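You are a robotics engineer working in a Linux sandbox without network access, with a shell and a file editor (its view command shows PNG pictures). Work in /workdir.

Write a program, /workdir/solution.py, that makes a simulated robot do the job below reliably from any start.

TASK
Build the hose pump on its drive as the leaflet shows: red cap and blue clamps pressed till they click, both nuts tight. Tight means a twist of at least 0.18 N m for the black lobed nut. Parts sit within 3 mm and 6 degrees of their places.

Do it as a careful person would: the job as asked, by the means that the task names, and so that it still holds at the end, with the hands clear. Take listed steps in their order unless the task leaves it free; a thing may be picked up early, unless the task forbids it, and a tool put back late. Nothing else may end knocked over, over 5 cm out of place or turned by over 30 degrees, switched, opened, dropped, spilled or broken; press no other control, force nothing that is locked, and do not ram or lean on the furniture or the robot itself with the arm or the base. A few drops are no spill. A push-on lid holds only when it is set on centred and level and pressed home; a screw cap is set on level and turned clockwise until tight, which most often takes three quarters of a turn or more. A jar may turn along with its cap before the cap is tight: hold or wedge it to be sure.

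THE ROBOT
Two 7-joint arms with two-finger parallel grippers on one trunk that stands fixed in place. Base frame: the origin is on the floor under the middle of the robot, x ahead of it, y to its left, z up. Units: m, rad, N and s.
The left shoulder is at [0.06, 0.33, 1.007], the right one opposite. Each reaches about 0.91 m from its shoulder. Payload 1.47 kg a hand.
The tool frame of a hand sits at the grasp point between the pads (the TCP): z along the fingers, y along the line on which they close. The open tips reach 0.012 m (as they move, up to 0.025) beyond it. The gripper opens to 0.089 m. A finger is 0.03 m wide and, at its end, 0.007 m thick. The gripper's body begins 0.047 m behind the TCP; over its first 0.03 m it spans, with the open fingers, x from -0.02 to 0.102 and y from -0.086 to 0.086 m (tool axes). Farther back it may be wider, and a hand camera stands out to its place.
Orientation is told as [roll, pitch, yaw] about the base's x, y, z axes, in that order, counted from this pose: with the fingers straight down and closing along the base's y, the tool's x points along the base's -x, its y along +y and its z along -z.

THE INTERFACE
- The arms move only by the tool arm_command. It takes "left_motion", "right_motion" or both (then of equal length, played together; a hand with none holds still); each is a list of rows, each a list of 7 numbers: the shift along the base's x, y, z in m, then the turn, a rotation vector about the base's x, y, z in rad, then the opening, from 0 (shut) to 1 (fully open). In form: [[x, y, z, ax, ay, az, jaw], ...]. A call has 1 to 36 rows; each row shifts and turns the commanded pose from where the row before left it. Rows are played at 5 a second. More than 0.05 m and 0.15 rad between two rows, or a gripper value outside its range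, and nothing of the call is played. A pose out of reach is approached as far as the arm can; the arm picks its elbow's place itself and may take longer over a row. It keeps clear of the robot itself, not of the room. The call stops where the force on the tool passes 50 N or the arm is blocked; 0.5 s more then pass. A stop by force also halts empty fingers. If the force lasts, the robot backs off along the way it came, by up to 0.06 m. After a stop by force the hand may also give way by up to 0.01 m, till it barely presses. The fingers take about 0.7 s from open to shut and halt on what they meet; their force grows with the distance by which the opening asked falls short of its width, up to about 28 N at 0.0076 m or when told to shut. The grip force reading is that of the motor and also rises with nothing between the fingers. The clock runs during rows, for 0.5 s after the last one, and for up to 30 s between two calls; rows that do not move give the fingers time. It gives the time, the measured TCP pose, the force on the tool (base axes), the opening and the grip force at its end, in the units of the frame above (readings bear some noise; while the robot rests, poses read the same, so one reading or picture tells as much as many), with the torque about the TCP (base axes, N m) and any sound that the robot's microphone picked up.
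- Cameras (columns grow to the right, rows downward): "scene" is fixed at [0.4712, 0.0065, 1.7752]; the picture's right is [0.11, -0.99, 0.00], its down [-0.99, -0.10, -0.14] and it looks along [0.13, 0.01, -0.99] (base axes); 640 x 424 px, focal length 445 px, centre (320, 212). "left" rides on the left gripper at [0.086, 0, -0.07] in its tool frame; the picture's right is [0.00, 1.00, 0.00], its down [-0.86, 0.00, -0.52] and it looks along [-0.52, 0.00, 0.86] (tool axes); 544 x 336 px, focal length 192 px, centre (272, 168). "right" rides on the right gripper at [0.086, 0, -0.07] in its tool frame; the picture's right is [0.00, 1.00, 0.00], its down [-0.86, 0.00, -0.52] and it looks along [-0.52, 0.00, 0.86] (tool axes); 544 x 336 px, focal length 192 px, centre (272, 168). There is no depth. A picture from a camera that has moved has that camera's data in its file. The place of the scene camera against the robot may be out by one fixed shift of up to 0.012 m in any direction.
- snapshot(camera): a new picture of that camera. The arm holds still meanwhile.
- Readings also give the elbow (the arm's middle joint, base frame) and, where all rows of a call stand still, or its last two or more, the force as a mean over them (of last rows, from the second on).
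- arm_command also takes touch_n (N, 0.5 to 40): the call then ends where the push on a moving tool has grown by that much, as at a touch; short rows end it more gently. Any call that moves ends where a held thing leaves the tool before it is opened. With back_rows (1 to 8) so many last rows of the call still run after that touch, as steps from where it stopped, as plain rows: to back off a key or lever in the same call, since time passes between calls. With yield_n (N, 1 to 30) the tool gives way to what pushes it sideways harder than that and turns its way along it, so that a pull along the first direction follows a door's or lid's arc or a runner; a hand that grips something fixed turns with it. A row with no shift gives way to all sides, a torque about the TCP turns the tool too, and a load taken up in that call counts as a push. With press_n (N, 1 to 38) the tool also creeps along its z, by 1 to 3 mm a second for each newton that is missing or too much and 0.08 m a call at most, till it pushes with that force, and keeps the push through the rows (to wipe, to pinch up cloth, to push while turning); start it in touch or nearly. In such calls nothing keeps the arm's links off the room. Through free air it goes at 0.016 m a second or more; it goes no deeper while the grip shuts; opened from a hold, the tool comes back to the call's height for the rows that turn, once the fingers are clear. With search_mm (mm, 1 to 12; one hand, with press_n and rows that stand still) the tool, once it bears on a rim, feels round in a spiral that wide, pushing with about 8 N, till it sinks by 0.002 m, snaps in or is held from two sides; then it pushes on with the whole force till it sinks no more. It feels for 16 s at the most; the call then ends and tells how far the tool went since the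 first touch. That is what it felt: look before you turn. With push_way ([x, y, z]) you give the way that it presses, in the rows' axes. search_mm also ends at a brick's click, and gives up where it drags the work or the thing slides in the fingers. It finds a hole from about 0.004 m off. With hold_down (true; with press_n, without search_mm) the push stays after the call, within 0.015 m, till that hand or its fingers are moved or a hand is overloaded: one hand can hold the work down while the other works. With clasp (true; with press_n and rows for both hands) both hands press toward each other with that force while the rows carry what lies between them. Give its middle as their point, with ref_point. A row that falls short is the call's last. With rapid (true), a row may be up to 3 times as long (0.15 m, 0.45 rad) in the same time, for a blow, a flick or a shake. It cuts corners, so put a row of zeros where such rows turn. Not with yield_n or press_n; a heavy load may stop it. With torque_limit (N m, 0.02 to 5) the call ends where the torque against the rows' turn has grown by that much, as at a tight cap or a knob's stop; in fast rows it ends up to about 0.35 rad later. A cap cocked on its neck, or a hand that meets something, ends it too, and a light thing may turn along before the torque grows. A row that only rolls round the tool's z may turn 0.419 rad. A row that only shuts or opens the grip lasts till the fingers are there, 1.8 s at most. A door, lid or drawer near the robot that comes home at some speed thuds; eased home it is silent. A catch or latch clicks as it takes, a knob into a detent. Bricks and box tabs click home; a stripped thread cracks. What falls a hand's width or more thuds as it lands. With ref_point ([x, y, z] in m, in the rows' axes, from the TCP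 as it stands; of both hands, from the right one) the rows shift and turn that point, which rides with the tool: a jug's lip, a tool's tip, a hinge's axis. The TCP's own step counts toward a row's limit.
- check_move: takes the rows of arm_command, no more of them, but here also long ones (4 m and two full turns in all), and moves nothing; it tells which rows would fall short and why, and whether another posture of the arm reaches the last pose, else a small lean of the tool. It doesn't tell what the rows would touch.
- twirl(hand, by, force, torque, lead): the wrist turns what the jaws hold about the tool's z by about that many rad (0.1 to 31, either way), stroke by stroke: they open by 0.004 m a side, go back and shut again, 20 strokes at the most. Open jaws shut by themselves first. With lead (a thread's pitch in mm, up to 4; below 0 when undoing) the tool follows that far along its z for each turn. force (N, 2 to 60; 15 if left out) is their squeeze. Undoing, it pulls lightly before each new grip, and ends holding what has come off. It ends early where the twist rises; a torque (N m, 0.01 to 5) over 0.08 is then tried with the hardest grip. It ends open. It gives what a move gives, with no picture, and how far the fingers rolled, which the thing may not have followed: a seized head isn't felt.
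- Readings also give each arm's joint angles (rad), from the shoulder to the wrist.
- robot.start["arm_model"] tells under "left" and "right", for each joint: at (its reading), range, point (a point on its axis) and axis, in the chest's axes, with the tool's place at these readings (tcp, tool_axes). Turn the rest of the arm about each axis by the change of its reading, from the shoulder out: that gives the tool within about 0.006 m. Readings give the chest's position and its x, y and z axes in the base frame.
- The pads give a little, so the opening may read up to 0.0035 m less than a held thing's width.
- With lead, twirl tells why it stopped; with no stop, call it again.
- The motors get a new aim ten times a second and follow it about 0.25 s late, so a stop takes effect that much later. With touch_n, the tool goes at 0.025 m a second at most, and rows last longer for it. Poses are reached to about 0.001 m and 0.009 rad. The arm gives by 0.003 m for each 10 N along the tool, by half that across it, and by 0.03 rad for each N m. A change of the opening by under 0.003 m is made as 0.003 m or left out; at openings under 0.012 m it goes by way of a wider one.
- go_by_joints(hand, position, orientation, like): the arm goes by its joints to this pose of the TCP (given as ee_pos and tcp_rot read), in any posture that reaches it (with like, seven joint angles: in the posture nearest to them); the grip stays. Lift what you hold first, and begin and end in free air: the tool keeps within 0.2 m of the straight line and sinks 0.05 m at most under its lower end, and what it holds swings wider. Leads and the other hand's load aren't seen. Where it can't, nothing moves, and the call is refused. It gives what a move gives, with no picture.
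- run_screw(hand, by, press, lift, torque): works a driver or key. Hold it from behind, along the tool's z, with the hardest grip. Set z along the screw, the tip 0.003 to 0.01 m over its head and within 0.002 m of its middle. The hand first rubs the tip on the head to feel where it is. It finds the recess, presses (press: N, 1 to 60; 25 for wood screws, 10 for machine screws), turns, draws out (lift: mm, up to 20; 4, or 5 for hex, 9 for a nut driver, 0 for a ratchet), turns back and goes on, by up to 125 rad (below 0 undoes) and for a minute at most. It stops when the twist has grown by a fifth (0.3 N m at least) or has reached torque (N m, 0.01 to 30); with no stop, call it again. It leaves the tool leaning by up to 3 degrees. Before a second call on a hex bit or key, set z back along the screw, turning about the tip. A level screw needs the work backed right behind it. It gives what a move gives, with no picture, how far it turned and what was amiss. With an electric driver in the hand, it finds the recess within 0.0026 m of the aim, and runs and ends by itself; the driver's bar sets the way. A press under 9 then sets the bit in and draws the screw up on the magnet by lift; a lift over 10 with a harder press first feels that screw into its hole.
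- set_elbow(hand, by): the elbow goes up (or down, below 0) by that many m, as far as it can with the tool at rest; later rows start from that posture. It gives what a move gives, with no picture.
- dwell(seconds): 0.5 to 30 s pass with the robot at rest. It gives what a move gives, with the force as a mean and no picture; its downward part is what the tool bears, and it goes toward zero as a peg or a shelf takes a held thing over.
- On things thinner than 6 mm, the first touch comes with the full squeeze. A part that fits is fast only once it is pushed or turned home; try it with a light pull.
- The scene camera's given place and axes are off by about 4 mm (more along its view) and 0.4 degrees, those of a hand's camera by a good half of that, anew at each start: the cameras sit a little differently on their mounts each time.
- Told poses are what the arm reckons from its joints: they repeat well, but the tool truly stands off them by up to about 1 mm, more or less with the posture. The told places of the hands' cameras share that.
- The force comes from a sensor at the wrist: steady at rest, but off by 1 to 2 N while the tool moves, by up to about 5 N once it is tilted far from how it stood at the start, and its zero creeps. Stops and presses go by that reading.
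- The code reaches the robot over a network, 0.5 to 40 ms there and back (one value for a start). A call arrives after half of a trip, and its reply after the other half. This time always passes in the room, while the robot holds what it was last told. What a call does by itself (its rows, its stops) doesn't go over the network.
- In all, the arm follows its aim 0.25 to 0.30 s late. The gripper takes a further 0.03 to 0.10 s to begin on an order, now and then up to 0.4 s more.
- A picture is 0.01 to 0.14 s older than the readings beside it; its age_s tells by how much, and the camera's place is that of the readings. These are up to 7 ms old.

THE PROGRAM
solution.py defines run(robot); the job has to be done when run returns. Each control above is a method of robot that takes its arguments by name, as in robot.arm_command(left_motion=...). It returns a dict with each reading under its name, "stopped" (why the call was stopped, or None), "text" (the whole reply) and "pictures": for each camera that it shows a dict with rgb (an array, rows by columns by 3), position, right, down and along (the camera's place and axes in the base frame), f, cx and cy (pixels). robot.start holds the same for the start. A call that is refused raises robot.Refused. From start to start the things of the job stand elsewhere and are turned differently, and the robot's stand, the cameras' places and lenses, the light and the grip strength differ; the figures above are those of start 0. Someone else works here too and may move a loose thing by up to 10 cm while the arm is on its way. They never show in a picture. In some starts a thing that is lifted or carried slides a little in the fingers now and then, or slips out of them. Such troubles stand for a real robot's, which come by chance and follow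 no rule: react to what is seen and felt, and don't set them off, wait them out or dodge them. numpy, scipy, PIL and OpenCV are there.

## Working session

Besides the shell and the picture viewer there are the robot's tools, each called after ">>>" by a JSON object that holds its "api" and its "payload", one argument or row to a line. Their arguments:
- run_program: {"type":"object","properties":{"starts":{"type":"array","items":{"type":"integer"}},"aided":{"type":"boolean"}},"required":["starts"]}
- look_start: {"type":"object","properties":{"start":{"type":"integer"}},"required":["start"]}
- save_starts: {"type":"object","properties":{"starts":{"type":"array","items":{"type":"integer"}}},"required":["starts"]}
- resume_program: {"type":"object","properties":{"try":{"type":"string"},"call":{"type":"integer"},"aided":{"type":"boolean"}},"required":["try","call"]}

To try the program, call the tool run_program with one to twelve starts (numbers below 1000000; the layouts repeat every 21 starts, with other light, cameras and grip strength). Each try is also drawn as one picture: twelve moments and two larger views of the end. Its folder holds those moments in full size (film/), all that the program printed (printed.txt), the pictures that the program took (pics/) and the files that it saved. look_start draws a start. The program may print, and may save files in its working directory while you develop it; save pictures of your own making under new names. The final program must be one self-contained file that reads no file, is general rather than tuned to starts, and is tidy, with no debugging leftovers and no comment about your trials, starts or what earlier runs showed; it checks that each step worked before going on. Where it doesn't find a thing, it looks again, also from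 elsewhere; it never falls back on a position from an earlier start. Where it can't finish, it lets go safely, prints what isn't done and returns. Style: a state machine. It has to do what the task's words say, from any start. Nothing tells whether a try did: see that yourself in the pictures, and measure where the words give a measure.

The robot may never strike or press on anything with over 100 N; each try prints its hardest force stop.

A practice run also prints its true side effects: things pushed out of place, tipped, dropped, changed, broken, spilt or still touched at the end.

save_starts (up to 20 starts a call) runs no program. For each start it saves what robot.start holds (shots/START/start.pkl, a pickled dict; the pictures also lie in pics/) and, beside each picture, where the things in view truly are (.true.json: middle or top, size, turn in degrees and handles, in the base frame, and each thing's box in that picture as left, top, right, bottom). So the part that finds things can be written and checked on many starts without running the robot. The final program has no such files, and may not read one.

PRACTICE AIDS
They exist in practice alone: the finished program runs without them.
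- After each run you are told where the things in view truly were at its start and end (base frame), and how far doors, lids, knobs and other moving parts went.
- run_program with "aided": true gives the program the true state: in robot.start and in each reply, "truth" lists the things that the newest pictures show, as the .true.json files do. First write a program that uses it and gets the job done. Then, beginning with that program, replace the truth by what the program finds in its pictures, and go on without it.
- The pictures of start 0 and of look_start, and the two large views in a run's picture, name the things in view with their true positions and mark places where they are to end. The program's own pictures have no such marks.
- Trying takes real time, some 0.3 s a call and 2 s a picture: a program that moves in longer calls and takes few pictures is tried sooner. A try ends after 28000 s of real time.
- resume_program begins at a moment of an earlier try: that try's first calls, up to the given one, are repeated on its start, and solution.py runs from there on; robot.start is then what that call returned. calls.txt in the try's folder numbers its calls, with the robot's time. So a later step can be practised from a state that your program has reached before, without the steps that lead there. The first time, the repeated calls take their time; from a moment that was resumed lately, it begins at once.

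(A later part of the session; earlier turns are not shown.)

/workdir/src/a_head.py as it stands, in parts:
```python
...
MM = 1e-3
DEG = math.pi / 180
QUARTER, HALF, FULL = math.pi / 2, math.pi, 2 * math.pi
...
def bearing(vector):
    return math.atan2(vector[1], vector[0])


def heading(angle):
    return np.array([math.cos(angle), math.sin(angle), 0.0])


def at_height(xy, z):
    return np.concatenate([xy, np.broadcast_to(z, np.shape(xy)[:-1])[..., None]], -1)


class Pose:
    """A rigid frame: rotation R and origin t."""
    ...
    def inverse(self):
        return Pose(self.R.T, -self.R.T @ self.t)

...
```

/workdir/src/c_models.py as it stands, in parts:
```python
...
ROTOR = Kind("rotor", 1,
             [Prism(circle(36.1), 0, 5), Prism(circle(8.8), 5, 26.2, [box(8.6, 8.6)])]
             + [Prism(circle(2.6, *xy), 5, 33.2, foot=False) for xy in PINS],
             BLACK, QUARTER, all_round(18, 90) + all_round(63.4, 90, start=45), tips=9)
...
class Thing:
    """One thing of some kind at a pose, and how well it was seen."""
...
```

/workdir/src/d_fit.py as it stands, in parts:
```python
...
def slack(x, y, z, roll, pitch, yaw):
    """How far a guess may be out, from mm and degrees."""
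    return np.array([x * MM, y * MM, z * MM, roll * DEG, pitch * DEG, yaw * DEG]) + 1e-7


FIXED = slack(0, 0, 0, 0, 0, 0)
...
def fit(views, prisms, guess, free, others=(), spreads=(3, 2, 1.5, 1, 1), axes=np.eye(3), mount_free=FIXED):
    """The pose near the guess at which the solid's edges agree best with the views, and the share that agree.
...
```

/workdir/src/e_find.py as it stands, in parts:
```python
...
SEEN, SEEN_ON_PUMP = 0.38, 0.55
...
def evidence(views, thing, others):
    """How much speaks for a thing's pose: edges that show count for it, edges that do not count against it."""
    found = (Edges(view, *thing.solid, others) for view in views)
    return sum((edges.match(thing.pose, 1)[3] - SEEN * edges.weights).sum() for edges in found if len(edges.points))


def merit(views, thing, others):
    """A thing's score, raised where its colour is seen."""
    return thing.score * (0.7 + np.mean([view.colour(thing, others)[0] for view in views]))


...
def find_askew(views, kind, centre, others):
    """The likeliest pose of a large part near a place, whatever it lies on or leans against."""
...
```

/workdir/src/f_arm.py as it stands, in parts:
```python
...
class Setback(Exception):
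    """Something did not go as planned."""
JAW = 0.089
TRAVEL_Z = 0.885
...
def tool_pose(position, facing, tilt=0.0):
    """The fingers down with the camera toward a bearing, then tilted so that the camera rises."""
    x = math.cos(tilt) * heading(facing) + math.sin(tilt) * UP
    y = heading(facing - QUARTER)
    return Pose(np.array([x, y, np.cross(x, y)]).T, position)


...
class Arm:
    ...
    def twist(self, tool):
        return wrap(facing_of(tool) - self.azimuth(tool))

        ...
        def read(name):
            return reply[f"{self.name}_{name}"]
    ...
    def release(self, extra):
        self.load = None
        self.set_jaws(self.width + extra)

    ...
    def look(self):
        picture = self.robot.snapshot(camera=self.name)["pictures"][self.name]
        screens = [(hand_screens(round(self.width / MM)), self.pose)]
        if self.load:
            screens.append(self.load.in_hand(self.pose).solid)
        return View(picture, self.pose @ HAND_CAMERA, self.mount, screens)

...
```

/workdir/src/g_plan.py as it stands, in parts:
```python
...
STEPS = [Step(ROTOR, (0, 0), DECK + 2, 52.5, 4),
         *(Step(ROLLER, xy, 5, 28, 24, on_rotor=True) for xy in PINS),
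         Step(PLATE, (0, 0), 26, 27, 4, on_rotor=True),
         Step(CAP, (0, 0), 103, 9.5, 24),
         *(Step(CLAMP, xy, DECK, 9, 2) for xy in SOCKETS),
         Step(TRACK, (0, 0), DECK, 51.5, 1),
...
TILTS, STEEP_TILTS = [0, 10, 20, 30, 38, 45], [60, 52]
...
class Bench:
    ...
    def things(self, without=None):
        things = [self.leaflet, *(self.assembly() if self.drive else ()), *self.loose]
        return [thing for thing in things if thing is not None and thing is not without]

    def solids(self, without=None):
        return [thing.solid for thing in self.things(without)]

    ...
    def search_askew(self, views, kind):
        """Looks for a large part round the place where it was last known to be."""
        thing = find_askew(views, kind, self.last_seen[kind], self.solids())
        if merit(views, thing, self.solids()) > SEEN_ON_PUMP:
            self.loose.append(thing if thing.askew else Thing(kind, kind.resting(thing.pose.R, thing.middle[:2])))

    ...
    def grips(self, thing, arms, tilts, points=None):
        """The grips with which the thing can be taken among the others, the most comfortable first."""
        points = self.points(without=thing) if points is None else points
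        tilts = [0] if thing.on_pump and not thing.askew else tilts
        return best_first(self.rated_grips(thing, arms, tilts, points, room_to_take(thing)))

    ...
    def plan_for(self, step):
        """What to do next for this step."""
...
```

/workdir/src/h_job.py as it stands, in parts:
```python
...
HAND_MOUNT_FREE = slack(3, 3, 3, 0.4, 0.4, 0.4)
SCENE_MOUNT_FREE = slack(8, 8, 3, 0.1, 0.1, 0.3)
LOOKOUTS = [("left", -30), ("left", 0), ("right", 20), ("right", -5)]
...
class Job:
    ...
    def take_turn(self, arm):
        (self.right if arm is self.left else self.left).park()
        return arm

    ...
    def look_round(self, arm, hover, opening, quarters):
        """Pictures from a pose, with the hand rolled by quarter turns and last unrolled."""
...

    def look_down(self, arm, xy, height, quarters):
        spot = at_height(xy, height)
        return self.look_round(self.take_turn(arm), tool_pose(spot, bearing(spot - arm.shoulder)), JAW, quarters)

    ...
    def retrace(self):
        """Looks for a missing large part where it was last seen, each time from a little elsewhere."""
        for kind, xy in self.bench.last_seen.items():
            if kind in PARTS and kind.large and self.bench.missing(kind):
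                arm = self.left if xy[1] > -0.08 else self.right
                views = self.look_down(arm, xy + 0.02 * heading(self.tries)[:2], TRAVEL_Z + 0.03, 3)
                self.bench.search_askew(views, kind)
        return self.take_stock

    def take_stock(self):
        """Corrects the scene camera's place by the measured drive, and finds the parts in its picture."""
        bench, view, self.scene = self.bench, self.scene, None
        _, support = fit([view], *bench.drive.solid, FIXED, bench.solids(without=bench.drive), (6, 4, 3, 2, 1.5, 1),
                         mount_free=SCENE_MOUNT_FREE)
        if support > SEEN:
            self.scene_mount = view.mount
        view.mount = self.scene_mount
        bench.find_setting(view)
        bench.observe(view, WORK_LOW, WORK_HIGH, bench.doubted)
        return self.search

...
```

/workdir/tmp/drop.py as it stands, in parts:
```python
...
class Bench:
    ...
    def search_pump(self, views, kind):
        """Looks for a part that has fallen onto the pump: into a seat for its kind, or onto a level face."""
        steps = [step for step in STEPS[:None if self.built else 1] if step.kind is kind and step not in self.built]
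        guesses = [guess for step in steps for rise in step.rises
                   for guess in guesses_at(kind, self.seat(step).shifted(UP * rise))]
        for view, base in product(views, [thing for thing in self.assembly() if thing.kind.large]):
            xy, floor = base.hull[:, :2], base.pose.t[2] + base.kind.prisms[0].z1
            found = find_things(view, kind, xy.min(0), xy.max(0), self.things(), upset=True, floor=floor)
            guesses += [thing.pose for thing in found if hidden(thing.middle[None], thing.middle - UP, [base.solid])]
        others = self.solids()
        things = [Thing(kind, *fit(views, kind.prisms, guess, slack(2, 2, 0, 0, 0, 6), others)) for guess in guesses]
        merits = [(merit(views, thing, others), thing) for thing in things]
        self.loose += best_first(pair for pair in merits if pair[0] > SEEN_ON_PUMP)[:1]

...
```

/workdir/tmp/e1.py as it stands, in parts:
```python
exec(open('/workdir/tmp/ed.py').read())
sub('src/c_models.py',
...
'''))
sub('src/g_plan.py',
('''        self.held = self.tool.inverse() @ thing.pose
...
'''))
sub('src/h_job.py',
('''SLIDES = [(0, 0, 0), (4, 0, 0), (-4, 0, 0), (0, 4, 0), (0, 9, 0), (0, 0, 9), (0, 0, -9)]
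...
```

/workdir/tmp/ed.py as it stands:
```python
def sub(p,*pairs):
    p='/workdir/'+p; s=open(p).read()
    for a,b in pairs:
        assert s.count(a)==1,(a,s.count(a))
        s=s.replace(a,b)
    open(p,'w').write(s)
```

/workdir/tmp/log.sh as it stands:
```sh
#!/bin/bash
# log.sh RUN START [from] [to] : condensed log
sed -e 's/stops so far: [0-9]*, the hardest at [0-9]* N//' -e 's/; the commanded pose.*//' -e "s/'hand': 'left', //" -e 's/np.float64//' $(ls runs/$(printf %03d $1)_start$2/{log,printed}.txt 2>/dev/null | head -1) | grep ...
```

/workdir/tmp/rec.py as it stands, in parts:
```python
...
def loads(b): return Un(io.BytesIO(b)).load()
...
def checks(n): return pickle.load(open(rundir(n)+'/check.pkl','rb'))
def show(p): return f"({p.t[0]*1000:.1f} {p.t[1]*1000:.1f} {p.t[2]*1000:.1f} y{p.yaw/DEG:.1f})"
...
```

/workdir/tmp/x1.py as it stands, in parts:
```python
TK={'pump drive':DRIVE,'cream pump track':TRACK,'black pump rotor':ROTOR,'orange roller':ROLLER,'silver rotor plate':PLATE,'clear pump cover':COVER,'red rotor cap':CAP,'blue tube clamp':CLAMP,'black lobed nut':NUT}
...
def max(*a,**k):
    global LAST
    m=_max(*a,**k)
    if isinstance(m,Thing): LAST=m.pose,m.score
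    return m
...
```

```bash
cd /workdir && python - <<'E'
exec(open('tmp/ed.py').read())
sub('src/h_job.py',
("SCENE_MOUNT_FREE = slack(8, 8, 3, 0.1, 0.1, 0.3)","SCENE_MOUNT_FREE = slack(12, 12, 3, 0.1, 0.1, 0.3)"),
("""        _, support = fit([view], *bench.drive.solid, FIXED, bench.solids(without=bench.drive), (6, 4, 3, 2, 1.5, 1),
                         mount_free=SCENE_MOUNT_FREE)""",
"""        _, support = fit([view], *bench.drive.solid, FIXED, bench.solids(without=bench.drive),
                         (12, 9, 6, 4, 3, 2, 1.5, 1), mount_free=SCENE_MOUNT_FREE)"""),
("""    def look_down(self, arm, xy, height, quarters):
        spot = at_height(xy, height)
        return self.look_round(self.take_turn(arm), tool_pose(spot, bearing(spot - arm.shoulder)), JAW, quarters)""",
"""    def look_down(self, arm, xy, height, quarters, twist=0.0):
        spot = at_height(xy, height)
        pose = tool_pose(spot, bearing(spot - arm.shoulder) + twist)
        return self.look_round(self.take_turn(arm), pose, JAW, quarters)"""),
("views = self.look_down(arm, xy + 0.02 * heading(self.tries)[:2], TRAVEL_Z + 0.03, 3)","views = self.look_down(arm, xy + 0.02 * heading(self.tries)[:2], TRAVEL_Z + 0.03, 3, QUARTER / 2)"))
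sub('src/g_plan.py',
("""        thing = find_askew(views, kind, self.last_seen[kind], self.solids())
        if merit(views, thing, self.solids()) > SEEN_ON_PUMP:""",
"""        others = self.solids()
        thing = find_askew(views, kind, self.last_seen[kind], others)
        if merit(views, thing, others) > SEEN_ON_PUMP and evidence(views, thing, others) > 0:"""))
E
cat tmp/mc.py; cat tmp/t55.py; python - <<'E'
exec(open('/workdir/tmp/rec.py').read())
print(pickle.load(open('/workdir/tmp/true248.pkl','rb')).__class__)
E
```

```text
exec(open('/workdir/tmp/pl.py').read())
def jitter(B,rng):
    for t in B.loose+[B.drive]: t.pose=t.pose.shifted(np.r_[rng.normal(0,.003,2),0]).turned(UP*rng.normal(0,1.5*DEG))
    B.front=B.front.shifted(X*rng.normal(0,.005))
def scatter(B,rng):
    B.drive.pose=B.drive.pose.shifted(np.r_[rng.uniform(0,.02),rng.normal(0,.03),0]).turned(UP*rng.uniform(0,FULL))
    placed=[B.drive,B.leaflet]
    for t in sorted(B.loose,key=lambda t:-t.kind.radius):
        tree=cKDTree(np.vstack([p.hull for p in placed])[:,:2])
        for _ in range(5000):
            xy=rng.uniform((.4,-.36),(.92,.52))
            if min(length(xy-a.shoulder[:2]) for a in B.arms)>.84: continue
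            t.pose=t.kind.resting(turn(UP*rng.uniform(0,FULL)),xy)
            if B.front.inverse()(t.hull)[:,0].min()>.02 and tree.query(t.hull[:,:2])[0].min()>GAP and tree.query(xy)[0]>t.kind.radius*.7+GAP: break
        placed.append(t)
GAP=.025
def make(mode,k):
    rng=np.random.default_rng(k); B=bench_of(k%20); (jitter if mode=='j' else scatter)(B,rng); return B
if __name__=='__main__':
    mode=sys.argv[1]; bad=0; ks=range(int(sys.argv[2]),int(sys.argv[3]))
    for k in ks:
        r=simulate(make(mode,k))
        if 'FAIL' in r or 'LOOP' in r: bad+=1; print(mode,k,k%20,r[:260],flush=True)
    print(mode,'bad',bad,'of',len(ks))
exec(open('/workdir/tmp/rec.py').read())
R=records((45,248))
idx=[i for i,r in enumerate(R) if r['state']=='retrace']
true=np.array([.583,.325,.78])
rs=[R[i] for i in idx[3:6]]; views=[r['view'] for r in rs]; known=rs[0]['things']; others=[t.solid for t in known]; kind=ROTOR
best=[]
for az in np.arange(100,180,15):
    for yaw in range(0,90,18):
        Rm=turn(heading((az+90)*DEG)*63*DEG)@turn(UP*yaw*DEG)
        t=Thing(kind,*fit(views,kind.prisms,Pose(Rm,true-Rm@kind.middle-UP*.004),ANY_SLANT,others,(10,7,*WIDE))); best.append((evidence(views,t,others),t))
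e,t=max(best,key=lambda p:p[0]); print(e,t.score,merit(views,t,others),t.middle,t.lean/DEG,t.up)
pickle.dump((t.pose.R,t.pose.t),open('/workdir/tmp/true248.pkl','wb'))
def unexplained(view, others):
    known = np.zeros(view.rgb.shape[:2], np.uint8)
    for prisms, pose in others:
        known[tuple(np.round(view.project(pose(Edges(view, prisms, pose, others).points))).astype(int).T[::-1])] = 1
    return cv2.dilate(known, np.ones((5, 5), np.uint8)) == 0
ims=[overlay(v,[t.solid],size=336,others=others) for v in views]
ims2=[]
for v in views:
    s=(v.edge_ways[0]**2).sum(2)*unexplained(v,others); ims2.append(np.uint8(np.repeat(s[...,None],3,2).clip(0,1)*255))
grid([np.hstack([a,b]) for a,b in zip(ims,ims2)],1)
<class 'tuple'>
```

```bash
cd /workdir && cat tmp/pl.py; cat > tmp/t57.py <<'E'
exec(open('/workdir/tmp/rec.py').read())
C=checks((45,248))
print([(i,n,name) for i,(n,name,b) in enumerate(C)][:20])
i=[i for i,(n,name,b) in enumerate(C) if name=='choose'][0]
job=loads(C[i][2]); B=job.bench
R,t=pickle.load(open('/workdir/tmp/true248.pkl','rb'))
th=Thing(ROTOR,Pose(R,t)); B.loose=[t for t in B.loose if t.kind is not ROTOR]+[th]
print([ (t.kind.name,np.round(t.middle*1000)) for t in B.things()])
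print(th.up, th.lean/DEG, th.floor)
for g in B.grips(th,B.arms,TILTS+STEEP_TILTS): print(g.arm.name,round(g.tilt/DEG),g.width,round((HALF-g.tool.lean)/DEG),round(g.arm.twist(g.tool)/DEG))
p=B.plan_for(STEPS[0]); print(p and (p.thing.kind.name,show(p.goal)))
E
python tmp/t57.py
```

```text
exec(open('/workdir/tmp/rec.py').read())
def bench_of(s):
    st,v,T=shot(s)
    class R: start=st
    B=Bench(Arm(R,'left'),Arm(R,'right'))
    a,b,c,d=pickle.load(open(f'/workdir/shots/{s}/leaf.pkl','rb'))
    B.leaflet=Thing(LEAFLET,Pose(a,b)); B.front=Pose(c,d); B.drive=[t for t in T if t.kind is DRIVE][0]; B.loose=[t for t in T if t.kind is not DRIVE]
    return B
def simulate(B):
    t0=time.time(); out=[]; worst=0
    for step in STEPS:
        o=step.kind.name
        for it in range(24):
            t1=time.time(); p=B.plan_for(step); worst=max(worst,time.time()-t1)
            if p is None:
                o+=':FAIL'; B.built[step]=step.seats[0]; break
            if p.seat is not None:
                B.loose.remove(p.thing); B.built[step]=step.seats[p.seat]; break
            if p.thing is B.drive:
                sh=p.goal.t-B.drive.pose.t; sh=unit(sh)*min(length(sh)+.012,STROKE)*.7
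                o+=f':drag{(sh[:2]*1000).round().astype(int)}t{p.grip.tilt/DEG:.0f}'; B.drive.pose=B.drive.pose.shifted(sh); continue
            o+=f':{"" if p.thing.kind is step.kind else p.thing.kind.name+"-"}{p.grip.arm.name[0].upper()}{p.grip.tilt/DEG:.0f}'; p.thing.pose=p.goal
        else: o+=':LOOP'; B.built[step]=step.seats[0]
        if ':' in o: out.append(o)
    return f"{round(time.time()-t0)} {round(worst,1)} "+' '.join(out)
def draw(B,out,extra=()):
    im=np.full((620,1100,3),255,np.uint8)
    f=lambda p:np.stack([(0.7-p[:,1])*1000,(1.0-p[:,0])*1000],1).astype(int)
    for t in B.things():
        for q in f(t.hull): cv2.circle(im,tuple(q),1,(0,0,0),-1)
        cv2.putText(im,t.kind.name,tuple(f(t.middle[None])[0]),0,0.4,(200,0,0),1)
    for a in B.arms: cv2.circle(im,tuple(f(a.shoulder[None])[0]),690,(0,150,0),1)
    e=f(B.front(np.array([[0,-1,0],[0,1,0.]]))); cv2.line(im,tuple(e[0]),tuple(e[1]),(0,0,255),1)
    return im
[(0, 1, 'survey'), (1, 4, 'measure_drive'), (2, 10, 'retrace'), (3, 16, 'take_stock'), (4, 16, 'search'), (5, 28, 'choose'), (6, 28, 'recover'), (7, 29, 'survey'), (8, 32, 'measure_drive'), (9, 36, 'retrace'), (10, 42, 'take_stock'), (11, 42, 'search'), (12, 68, 'choose'), (13, 68, 'recover'), (14, 69, 'survey'), (15, 72, 'measure_drive'), (16, 76, 'retrace'), (17, 82, 'take_stock'), (18, 82, 'search'), (19, 108, 'choose')]
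[('leaflet', array([987., 110., 878.])), ('drive', array([668., 226., 796.])), ('cover', array([ 778., -182.,  754.])), ('track', array([786., 444., 758.])), ('roller', array([ 498., -205.,  750.])), ('cap', array([811.,  91., 746.])), ('nut', array([ 588., -163.,  748.])), ('clamp', array([657., -87., 746.])), ('clamp', array([614.,  69., 746.])), ('roller', array([638.,   8., 750.])), ('roller', array([561., 153., 750.])), ('nut', array([461.,  72., 748.])), ('roller', array([453., -85., 750.])), ('plate', array([588., 465., 748.])), ('rotor', array([583., 325., 779.]))]
[-0.6383  0.6233  0.4518] 63.14289479558496 0.739210036739757
left 20 0.0634 43 136
left 30 0.0634 33 136
left 38 0.0634 25 136
left 45 0.0634 18 136
left 52 0.0634 11 136
left 60 0.0634 4 136
('rotor', '(499.9 330.0 740.0 y165.0)')
```

```bash
cd /workdir && python tmp/build.py --extra tmp/x5.py --stop "len(job.bench.built)>0"
```

```text
2160 lines
```

>>> {"api": "resume_program", "payload": {
  "try": "043_start248",
  "call": 68,
  "aided": true
}}

```text
start 248: the program ran to its end; ended at 467 s after 130 calls; force stops 0; side effects: none; picture: runs/046_start248/film.png
truly, at the start (base frame, m): pump drive middle [0.687, 0.193, 0.796], turned 165.0 degrees; cream pump track middle [0.781, 0.417, 0.758], turned -127.0 degrees; black pump rotor middle [0.49, 0.236, 0.756], turned -151.0 degrees; orange roller middle [0.637, 0.008, 0.75], turned 143.0 degrees; orange roller middle [0.561, 0.153, 0.75], turned 95.0 degrees; orange roller middle [0.453, -0.085, 0.75], turned 66.0 degrees; orange roller middle [0.489, -0.217, 0.75], turned 12.0 degrees; silver rotor plate middle [0.588, 0.464, 0.749], turned 120.0 degrees; clear pump cover middle [0.775, -0.181,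 0.754], turned 94.0 degrees; blue tube clamp middle [0.655, -0.087, 0.746], turned 84.0 degrees; black lobed nut middle [0.461, 0.073, 0.748], turned 178.0 degrees; blue tube clamp middle [0.614, 0.069, 0.746], turned -34.0 degrees; black lobed nut middle [0.582, -0.176, 0.748], turned -111.0 degrees; red rotor cap middle [0.806, 0.073, 0.747], turned 78.0 degrees
truly, at the end (base frame, m): pump drive middle [0.668, 0.226, 0.796], turned 164.0 degrees; cream pump track middle [0.781, 0.417, 0.758], turned -127.0 degrees; black pump rotor middle [0.667, 0.222, 0.816], turned -17.0 degrees; orange roller middle [0.637, 0.008, 0.75], turned 143.0 degrees; orange roller middle [0.561, 0.153, 0.75], turned 95.0 degrees; orange roller middle [0.453, -0.085, 0.75], turned 66.0 degrees; orange roller middle [0.489, -0.217, 0.75], turned 12.0 degrees; silver rotor plate middle [0.588, 0.464, 0.749], turned 120.0 degrees; clear pump cover middle [0.775, -0.181, 0.754], turned 94.0 degrees; blue tube clamp middle [0.655, -0.087, 0.746], turned 84.0 degrees; black lobed nut middle [0.461, 0.073, 0.748], turned 178.0 degrees; blue tube clamp middle [0.614, 0.069, 0.746], turned -34.0 degrees; black lobed nut middle [0.582, -0.176, 0.748], turned -111.0 degrees; red rotor cap middle [0.806, 0.073, 0.747], turned 78.0 degrees; pump leaflet middle [0.966, 0.093, 0.873], turned -96.0 degrees
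Setback: the part slipped out of the fingers. / Setback: the part slipped out of the fingers.
calls 130 sim 467.2 real 261
```

```bash
cd /workdir && cp tmp/final_043.py solution.py && bash tmp/log.sh 46 248
```

```text
#0 call 1 t=160 survey 
#1 call 4 t=167 measure_drive 
      mount [[1.99 2.05 2.35] [-0.02 -0.09 -0.1 ]]
      drive (666.9 222.2 740.0 y163.4) 0.71 moved [[ -3.38 -23.51   0.  ] [-0.    0.    0.17]] TRUE[ 0.6  0.6 -0.3] tilt 0
#2 call 10 t=183 retrace 
      askew rotor TAKEN [584. 325. 779.] lean 63 merit 0.87 13s TRUE[-3.7  2.1  3.1] tilt 63
#3 call 18 t=197 take_stock 
      observe new cover(783.9 -182.8 740.0 y94.1)0.59 new track(775.2 423.7 740.0 y-126.2)0.60 new clamp(655.7 -89.4 740.0 y-94.7)0.69 new clamp(613.7 67.1 740.0 y146.5)0.65 new roller(489.4 -219.7 74
#4 call 18 t=197 search 
      observe missing ['plate']
      observe missing ['plate']
      observe missing ['plate']
      observe new plate(588.6 465.2 740.0 y29.5)0.72 missing []
#6 call 30 t=236 approach rotor (594.2 315.0 771.3 y23.2) left tilt 20 twist 136 -> (499.9 330.0 740.0 y165.0)
      refine (594.6 314.8 772.3 y23.5) 0.53 TRUE[-3.9  2.5  2. ] tilt 63
#7 call 36 t=249 grasp 
   [38] 252s l 11 {'touch_n': 6} p=[574.3 334.2 788.4] F=[-0.2  0.1  0.1] Tz=0.02 w=79.6 
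      noted [ 0.2   0.18 -0.46] [ 0.42 -0.2   0.2 ] elbow short 1 
#8 call 40 t=254 set_down 
      hold  [ 0.29 -0.15 -0.18] [-0.15 -0.18  0.19] TRUE[0.2 0.3 0. ] tilt 0
   [45] 269s l 16 {'touch_n': 3} p=[498.9 331.8 772.2] F=[-0.1  0.2  0. ] Tz=-0.01 w=63.9 TOUCH 15
#10 call 47 t=272 approach rotor (500.0 330.3 740.0 y165.0) left tilt 0 twist -15 -> seat
      refine (500.2 330.1 740.0 y-105.4) 0.68 TRUE[-0.1 -0.2 -0.6] tilt 0
#11 call 51 t=281 grasp 
   [53] 289s l 11 {'touch_n': 6} p=[500.2 330.4 773.8] F=[ 0.2  0.1 -0.1] Tz=0.00 w=33.6 
      noted [-0.19 -0.03 -0.02] [-0.29  0.   -0.66] elbow short 2 
#12 call 55 t=290 align 
   [56] 292s l 21 {} p=[538.9 304.6 872.5] F=[-0.4  0.4 -0.3] Tz=-0.01 w=0.0 stopped in row 8 (left hand): the held thing left the tool
Setback: the part slipped out of the fingers.
#13 call 57 t=294 recover 
#14 call 58 t=296 survey 
#15 call 61 t=301 measure_drive 
      drive (667.1 222.3 740.0 y163.5) 0.71 moved [[0.82 1.02 0.  ] [-0.   -0.   -0.61]] TRUE[ 0.3  0.5 -0.2] tilt 0
#16 call 65 t=311 retrace 
      askew rotor TAKEN [509. 324. 755.] lean 1 merit 1.14 11s TRUE[ 0.  -0.4  1.2] tilt 0
#17 call 73 t=324 take_stock 
      observe moved plate[[-4.26 -7.96 -0.  ] [ 0.   -0.    2.37]] missing []
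#18 call 73 t=324 search 
#20 call 73 t=324 approach rotor (507.3 321.1 740.0 y75.6) left tilt 0 twist -13 -> seat
      observe lost plate(585.4 458.5 740.0 y31.8) missing ['plate']
      refine (508.9 324.0 740.0 y74.2) 0.67 TRUE[ 0.   0.1 -0.6] tilt 0
#21 call 77 t=344 grasp 
   [79] 350s l 11 {'touch_n': 6} p=[509.6 324.5 773.7] F=[-0.1  0.2  0.3] Tz=0.00 w=33.6 
      noted [-0.18 -0.09 -0.29] [0.08 0.41 0.41] elbow short 51 
#22 call 81 t=351 align 
   [82] 353s l 21 {} p=[549.3 298.6 876.7] F=[ 0.2  0.2 -0.3] Tz=0.00 w=0.0 stopped in row 9 (left hand): the held thing left the tool
Setback: the part slipped out of the fingers.
#23 call 83 t=354 recover 
#24 call 84 t=356 survey 
#25 call 87 t=363 measure_drive 
      drive (667.2 222.4 740.0 y163.5) 0.70 moved [[0.41 1.17 0.  ] [-0.   0.  -0.7]] TRUE[ 0.3  0.4 -0.2] tilt 0
#26 call 91 t=374 retrace 
      askew rotor TAKEN [519. 316. 755.] lean 1 merit 1.13 13s TRUE[-0.2 -0.3  1.2] tilt 0
      askew plate TAKEN [588. 464. 749.] lean 0 merit 1.32 12s TRUE[-0.4 -0.3 -0.1] tilt 0
#27 call 107 t=414 take_stock 
#28 call 107 t=414 search 
#30 call 107 t=414 approach rotor (517.6 312.2 740.0 y-9.2) left tilt 0 twist -7 -> seat
      refine (519.3 315.8 740.0 y-9.7) 0.67 TRUE[-0.2  0.2 -0.6] tilt 0
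#31 call 111 t=436 grasp 
   [113] 440s l 10 {'touch_n': 6} p=[519.4 316.6 773.8] F=[-0.1 -0.1  0.3] Tz=0.00 w=34.0 
      noted [-0.01 -0.03 -0.31] [0.12 0.28 0.22] elbow short 40 
#32 call 115 t=441 align 
      hold  [-0.14  0.07  0.32] [ 0.02 -0.19 -0.65] TRUE[ 0.1  0.1 -0. ] tilt 0
   [121] 450s l 1 {'touch_n': 6} p=[667.  222.2 893.7] F=[ 0.2  0.  -1.2] Tz=-0.01 w=17.9 
      hold  [ 0.11 -0.03 -0.02] [-0.   -0.04 -0.02] TRUE[0.7 0.4 0.4] tilt 0
      hold  [-0.15  0.02  0.05] [-0.06  0.03 -0.08] TRUE[ 0.3 -0.   0.1] tilt 0
#33 call 126 t=454 insert 
   [127] 461s l 31 {'touch_n': 5} p=[667.1 222.4 834.1] F=[0.2 0.1 0.3] Tz=0.00 w=17.9 TOUCH 31
      off seat [[-0.2   0.19 -0.15] [ 0.06 -0.46 -0.12]]
      seated True [[0.24 0.23 0.18] [-0.01 -0.12 -0.82]] 0.50 height -0.3 TRUE[-0.  -0.1 -0.6] tilt 0
#34 call 129 t=462 leave 
```

```bash
cd /workdir && cat > tmp/drops6.py <<'E'

# practice only: lets go of the large parts on the way, to exercise the recovery
import random
DROPS={}
def drop_plan(job):
    if not DROPS:
        rng=random.Random(11+int(job.robot.start['left_ee_pos'][0]*1e4)+int(job.robot.start['right_ee_pos'][1]*1e4))
        for i in (0,5,9,10): DROPS[i]=rng.randrange(35,100)
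        DROPS[-1]=None; print('DROPS',DROPS)
    return job.step and DROPS.get(STEPS.index(job.step))
def let_go(job,how):
    arm=job.plan.grip.arm; kind=job.plan.thing.kind; DROPS[STEPS.index(job.step)]=None
    arm.release(8*MM); job.robot.dwell(seconds=2); arm.look()
    fell=[(np.round(job.bench.drive.pose.inverse()(t['centre'])*1000),t['tilt']) for t in job.robot.truth or [] if TK.get(t['name']) is kind]
    print('      fell',kind.name,how,fell)
    raise Setback(f'let go {kind.name} {fell and fell[0][1]}')
_fo=Arm.follow
def fo(self,poses):
    job=self.robot.job; how=self.load and len(poses)>9 and job.dev_state=='align' and drop_plan(job)
    if how:
        _fo(self,poses[:max(2,len(poses)*how//100)]); let_go(job,how)
    _fo(self,poses)
Arm.follow=fo
E
cat tmp/x1.py tmp/drops6.py > tmp/x6.py && python tmp/build.py --extra tmp/x6.py --stop "job.tries>12 or len(job.bench.built)>10"
```

```text
2176 lines
```

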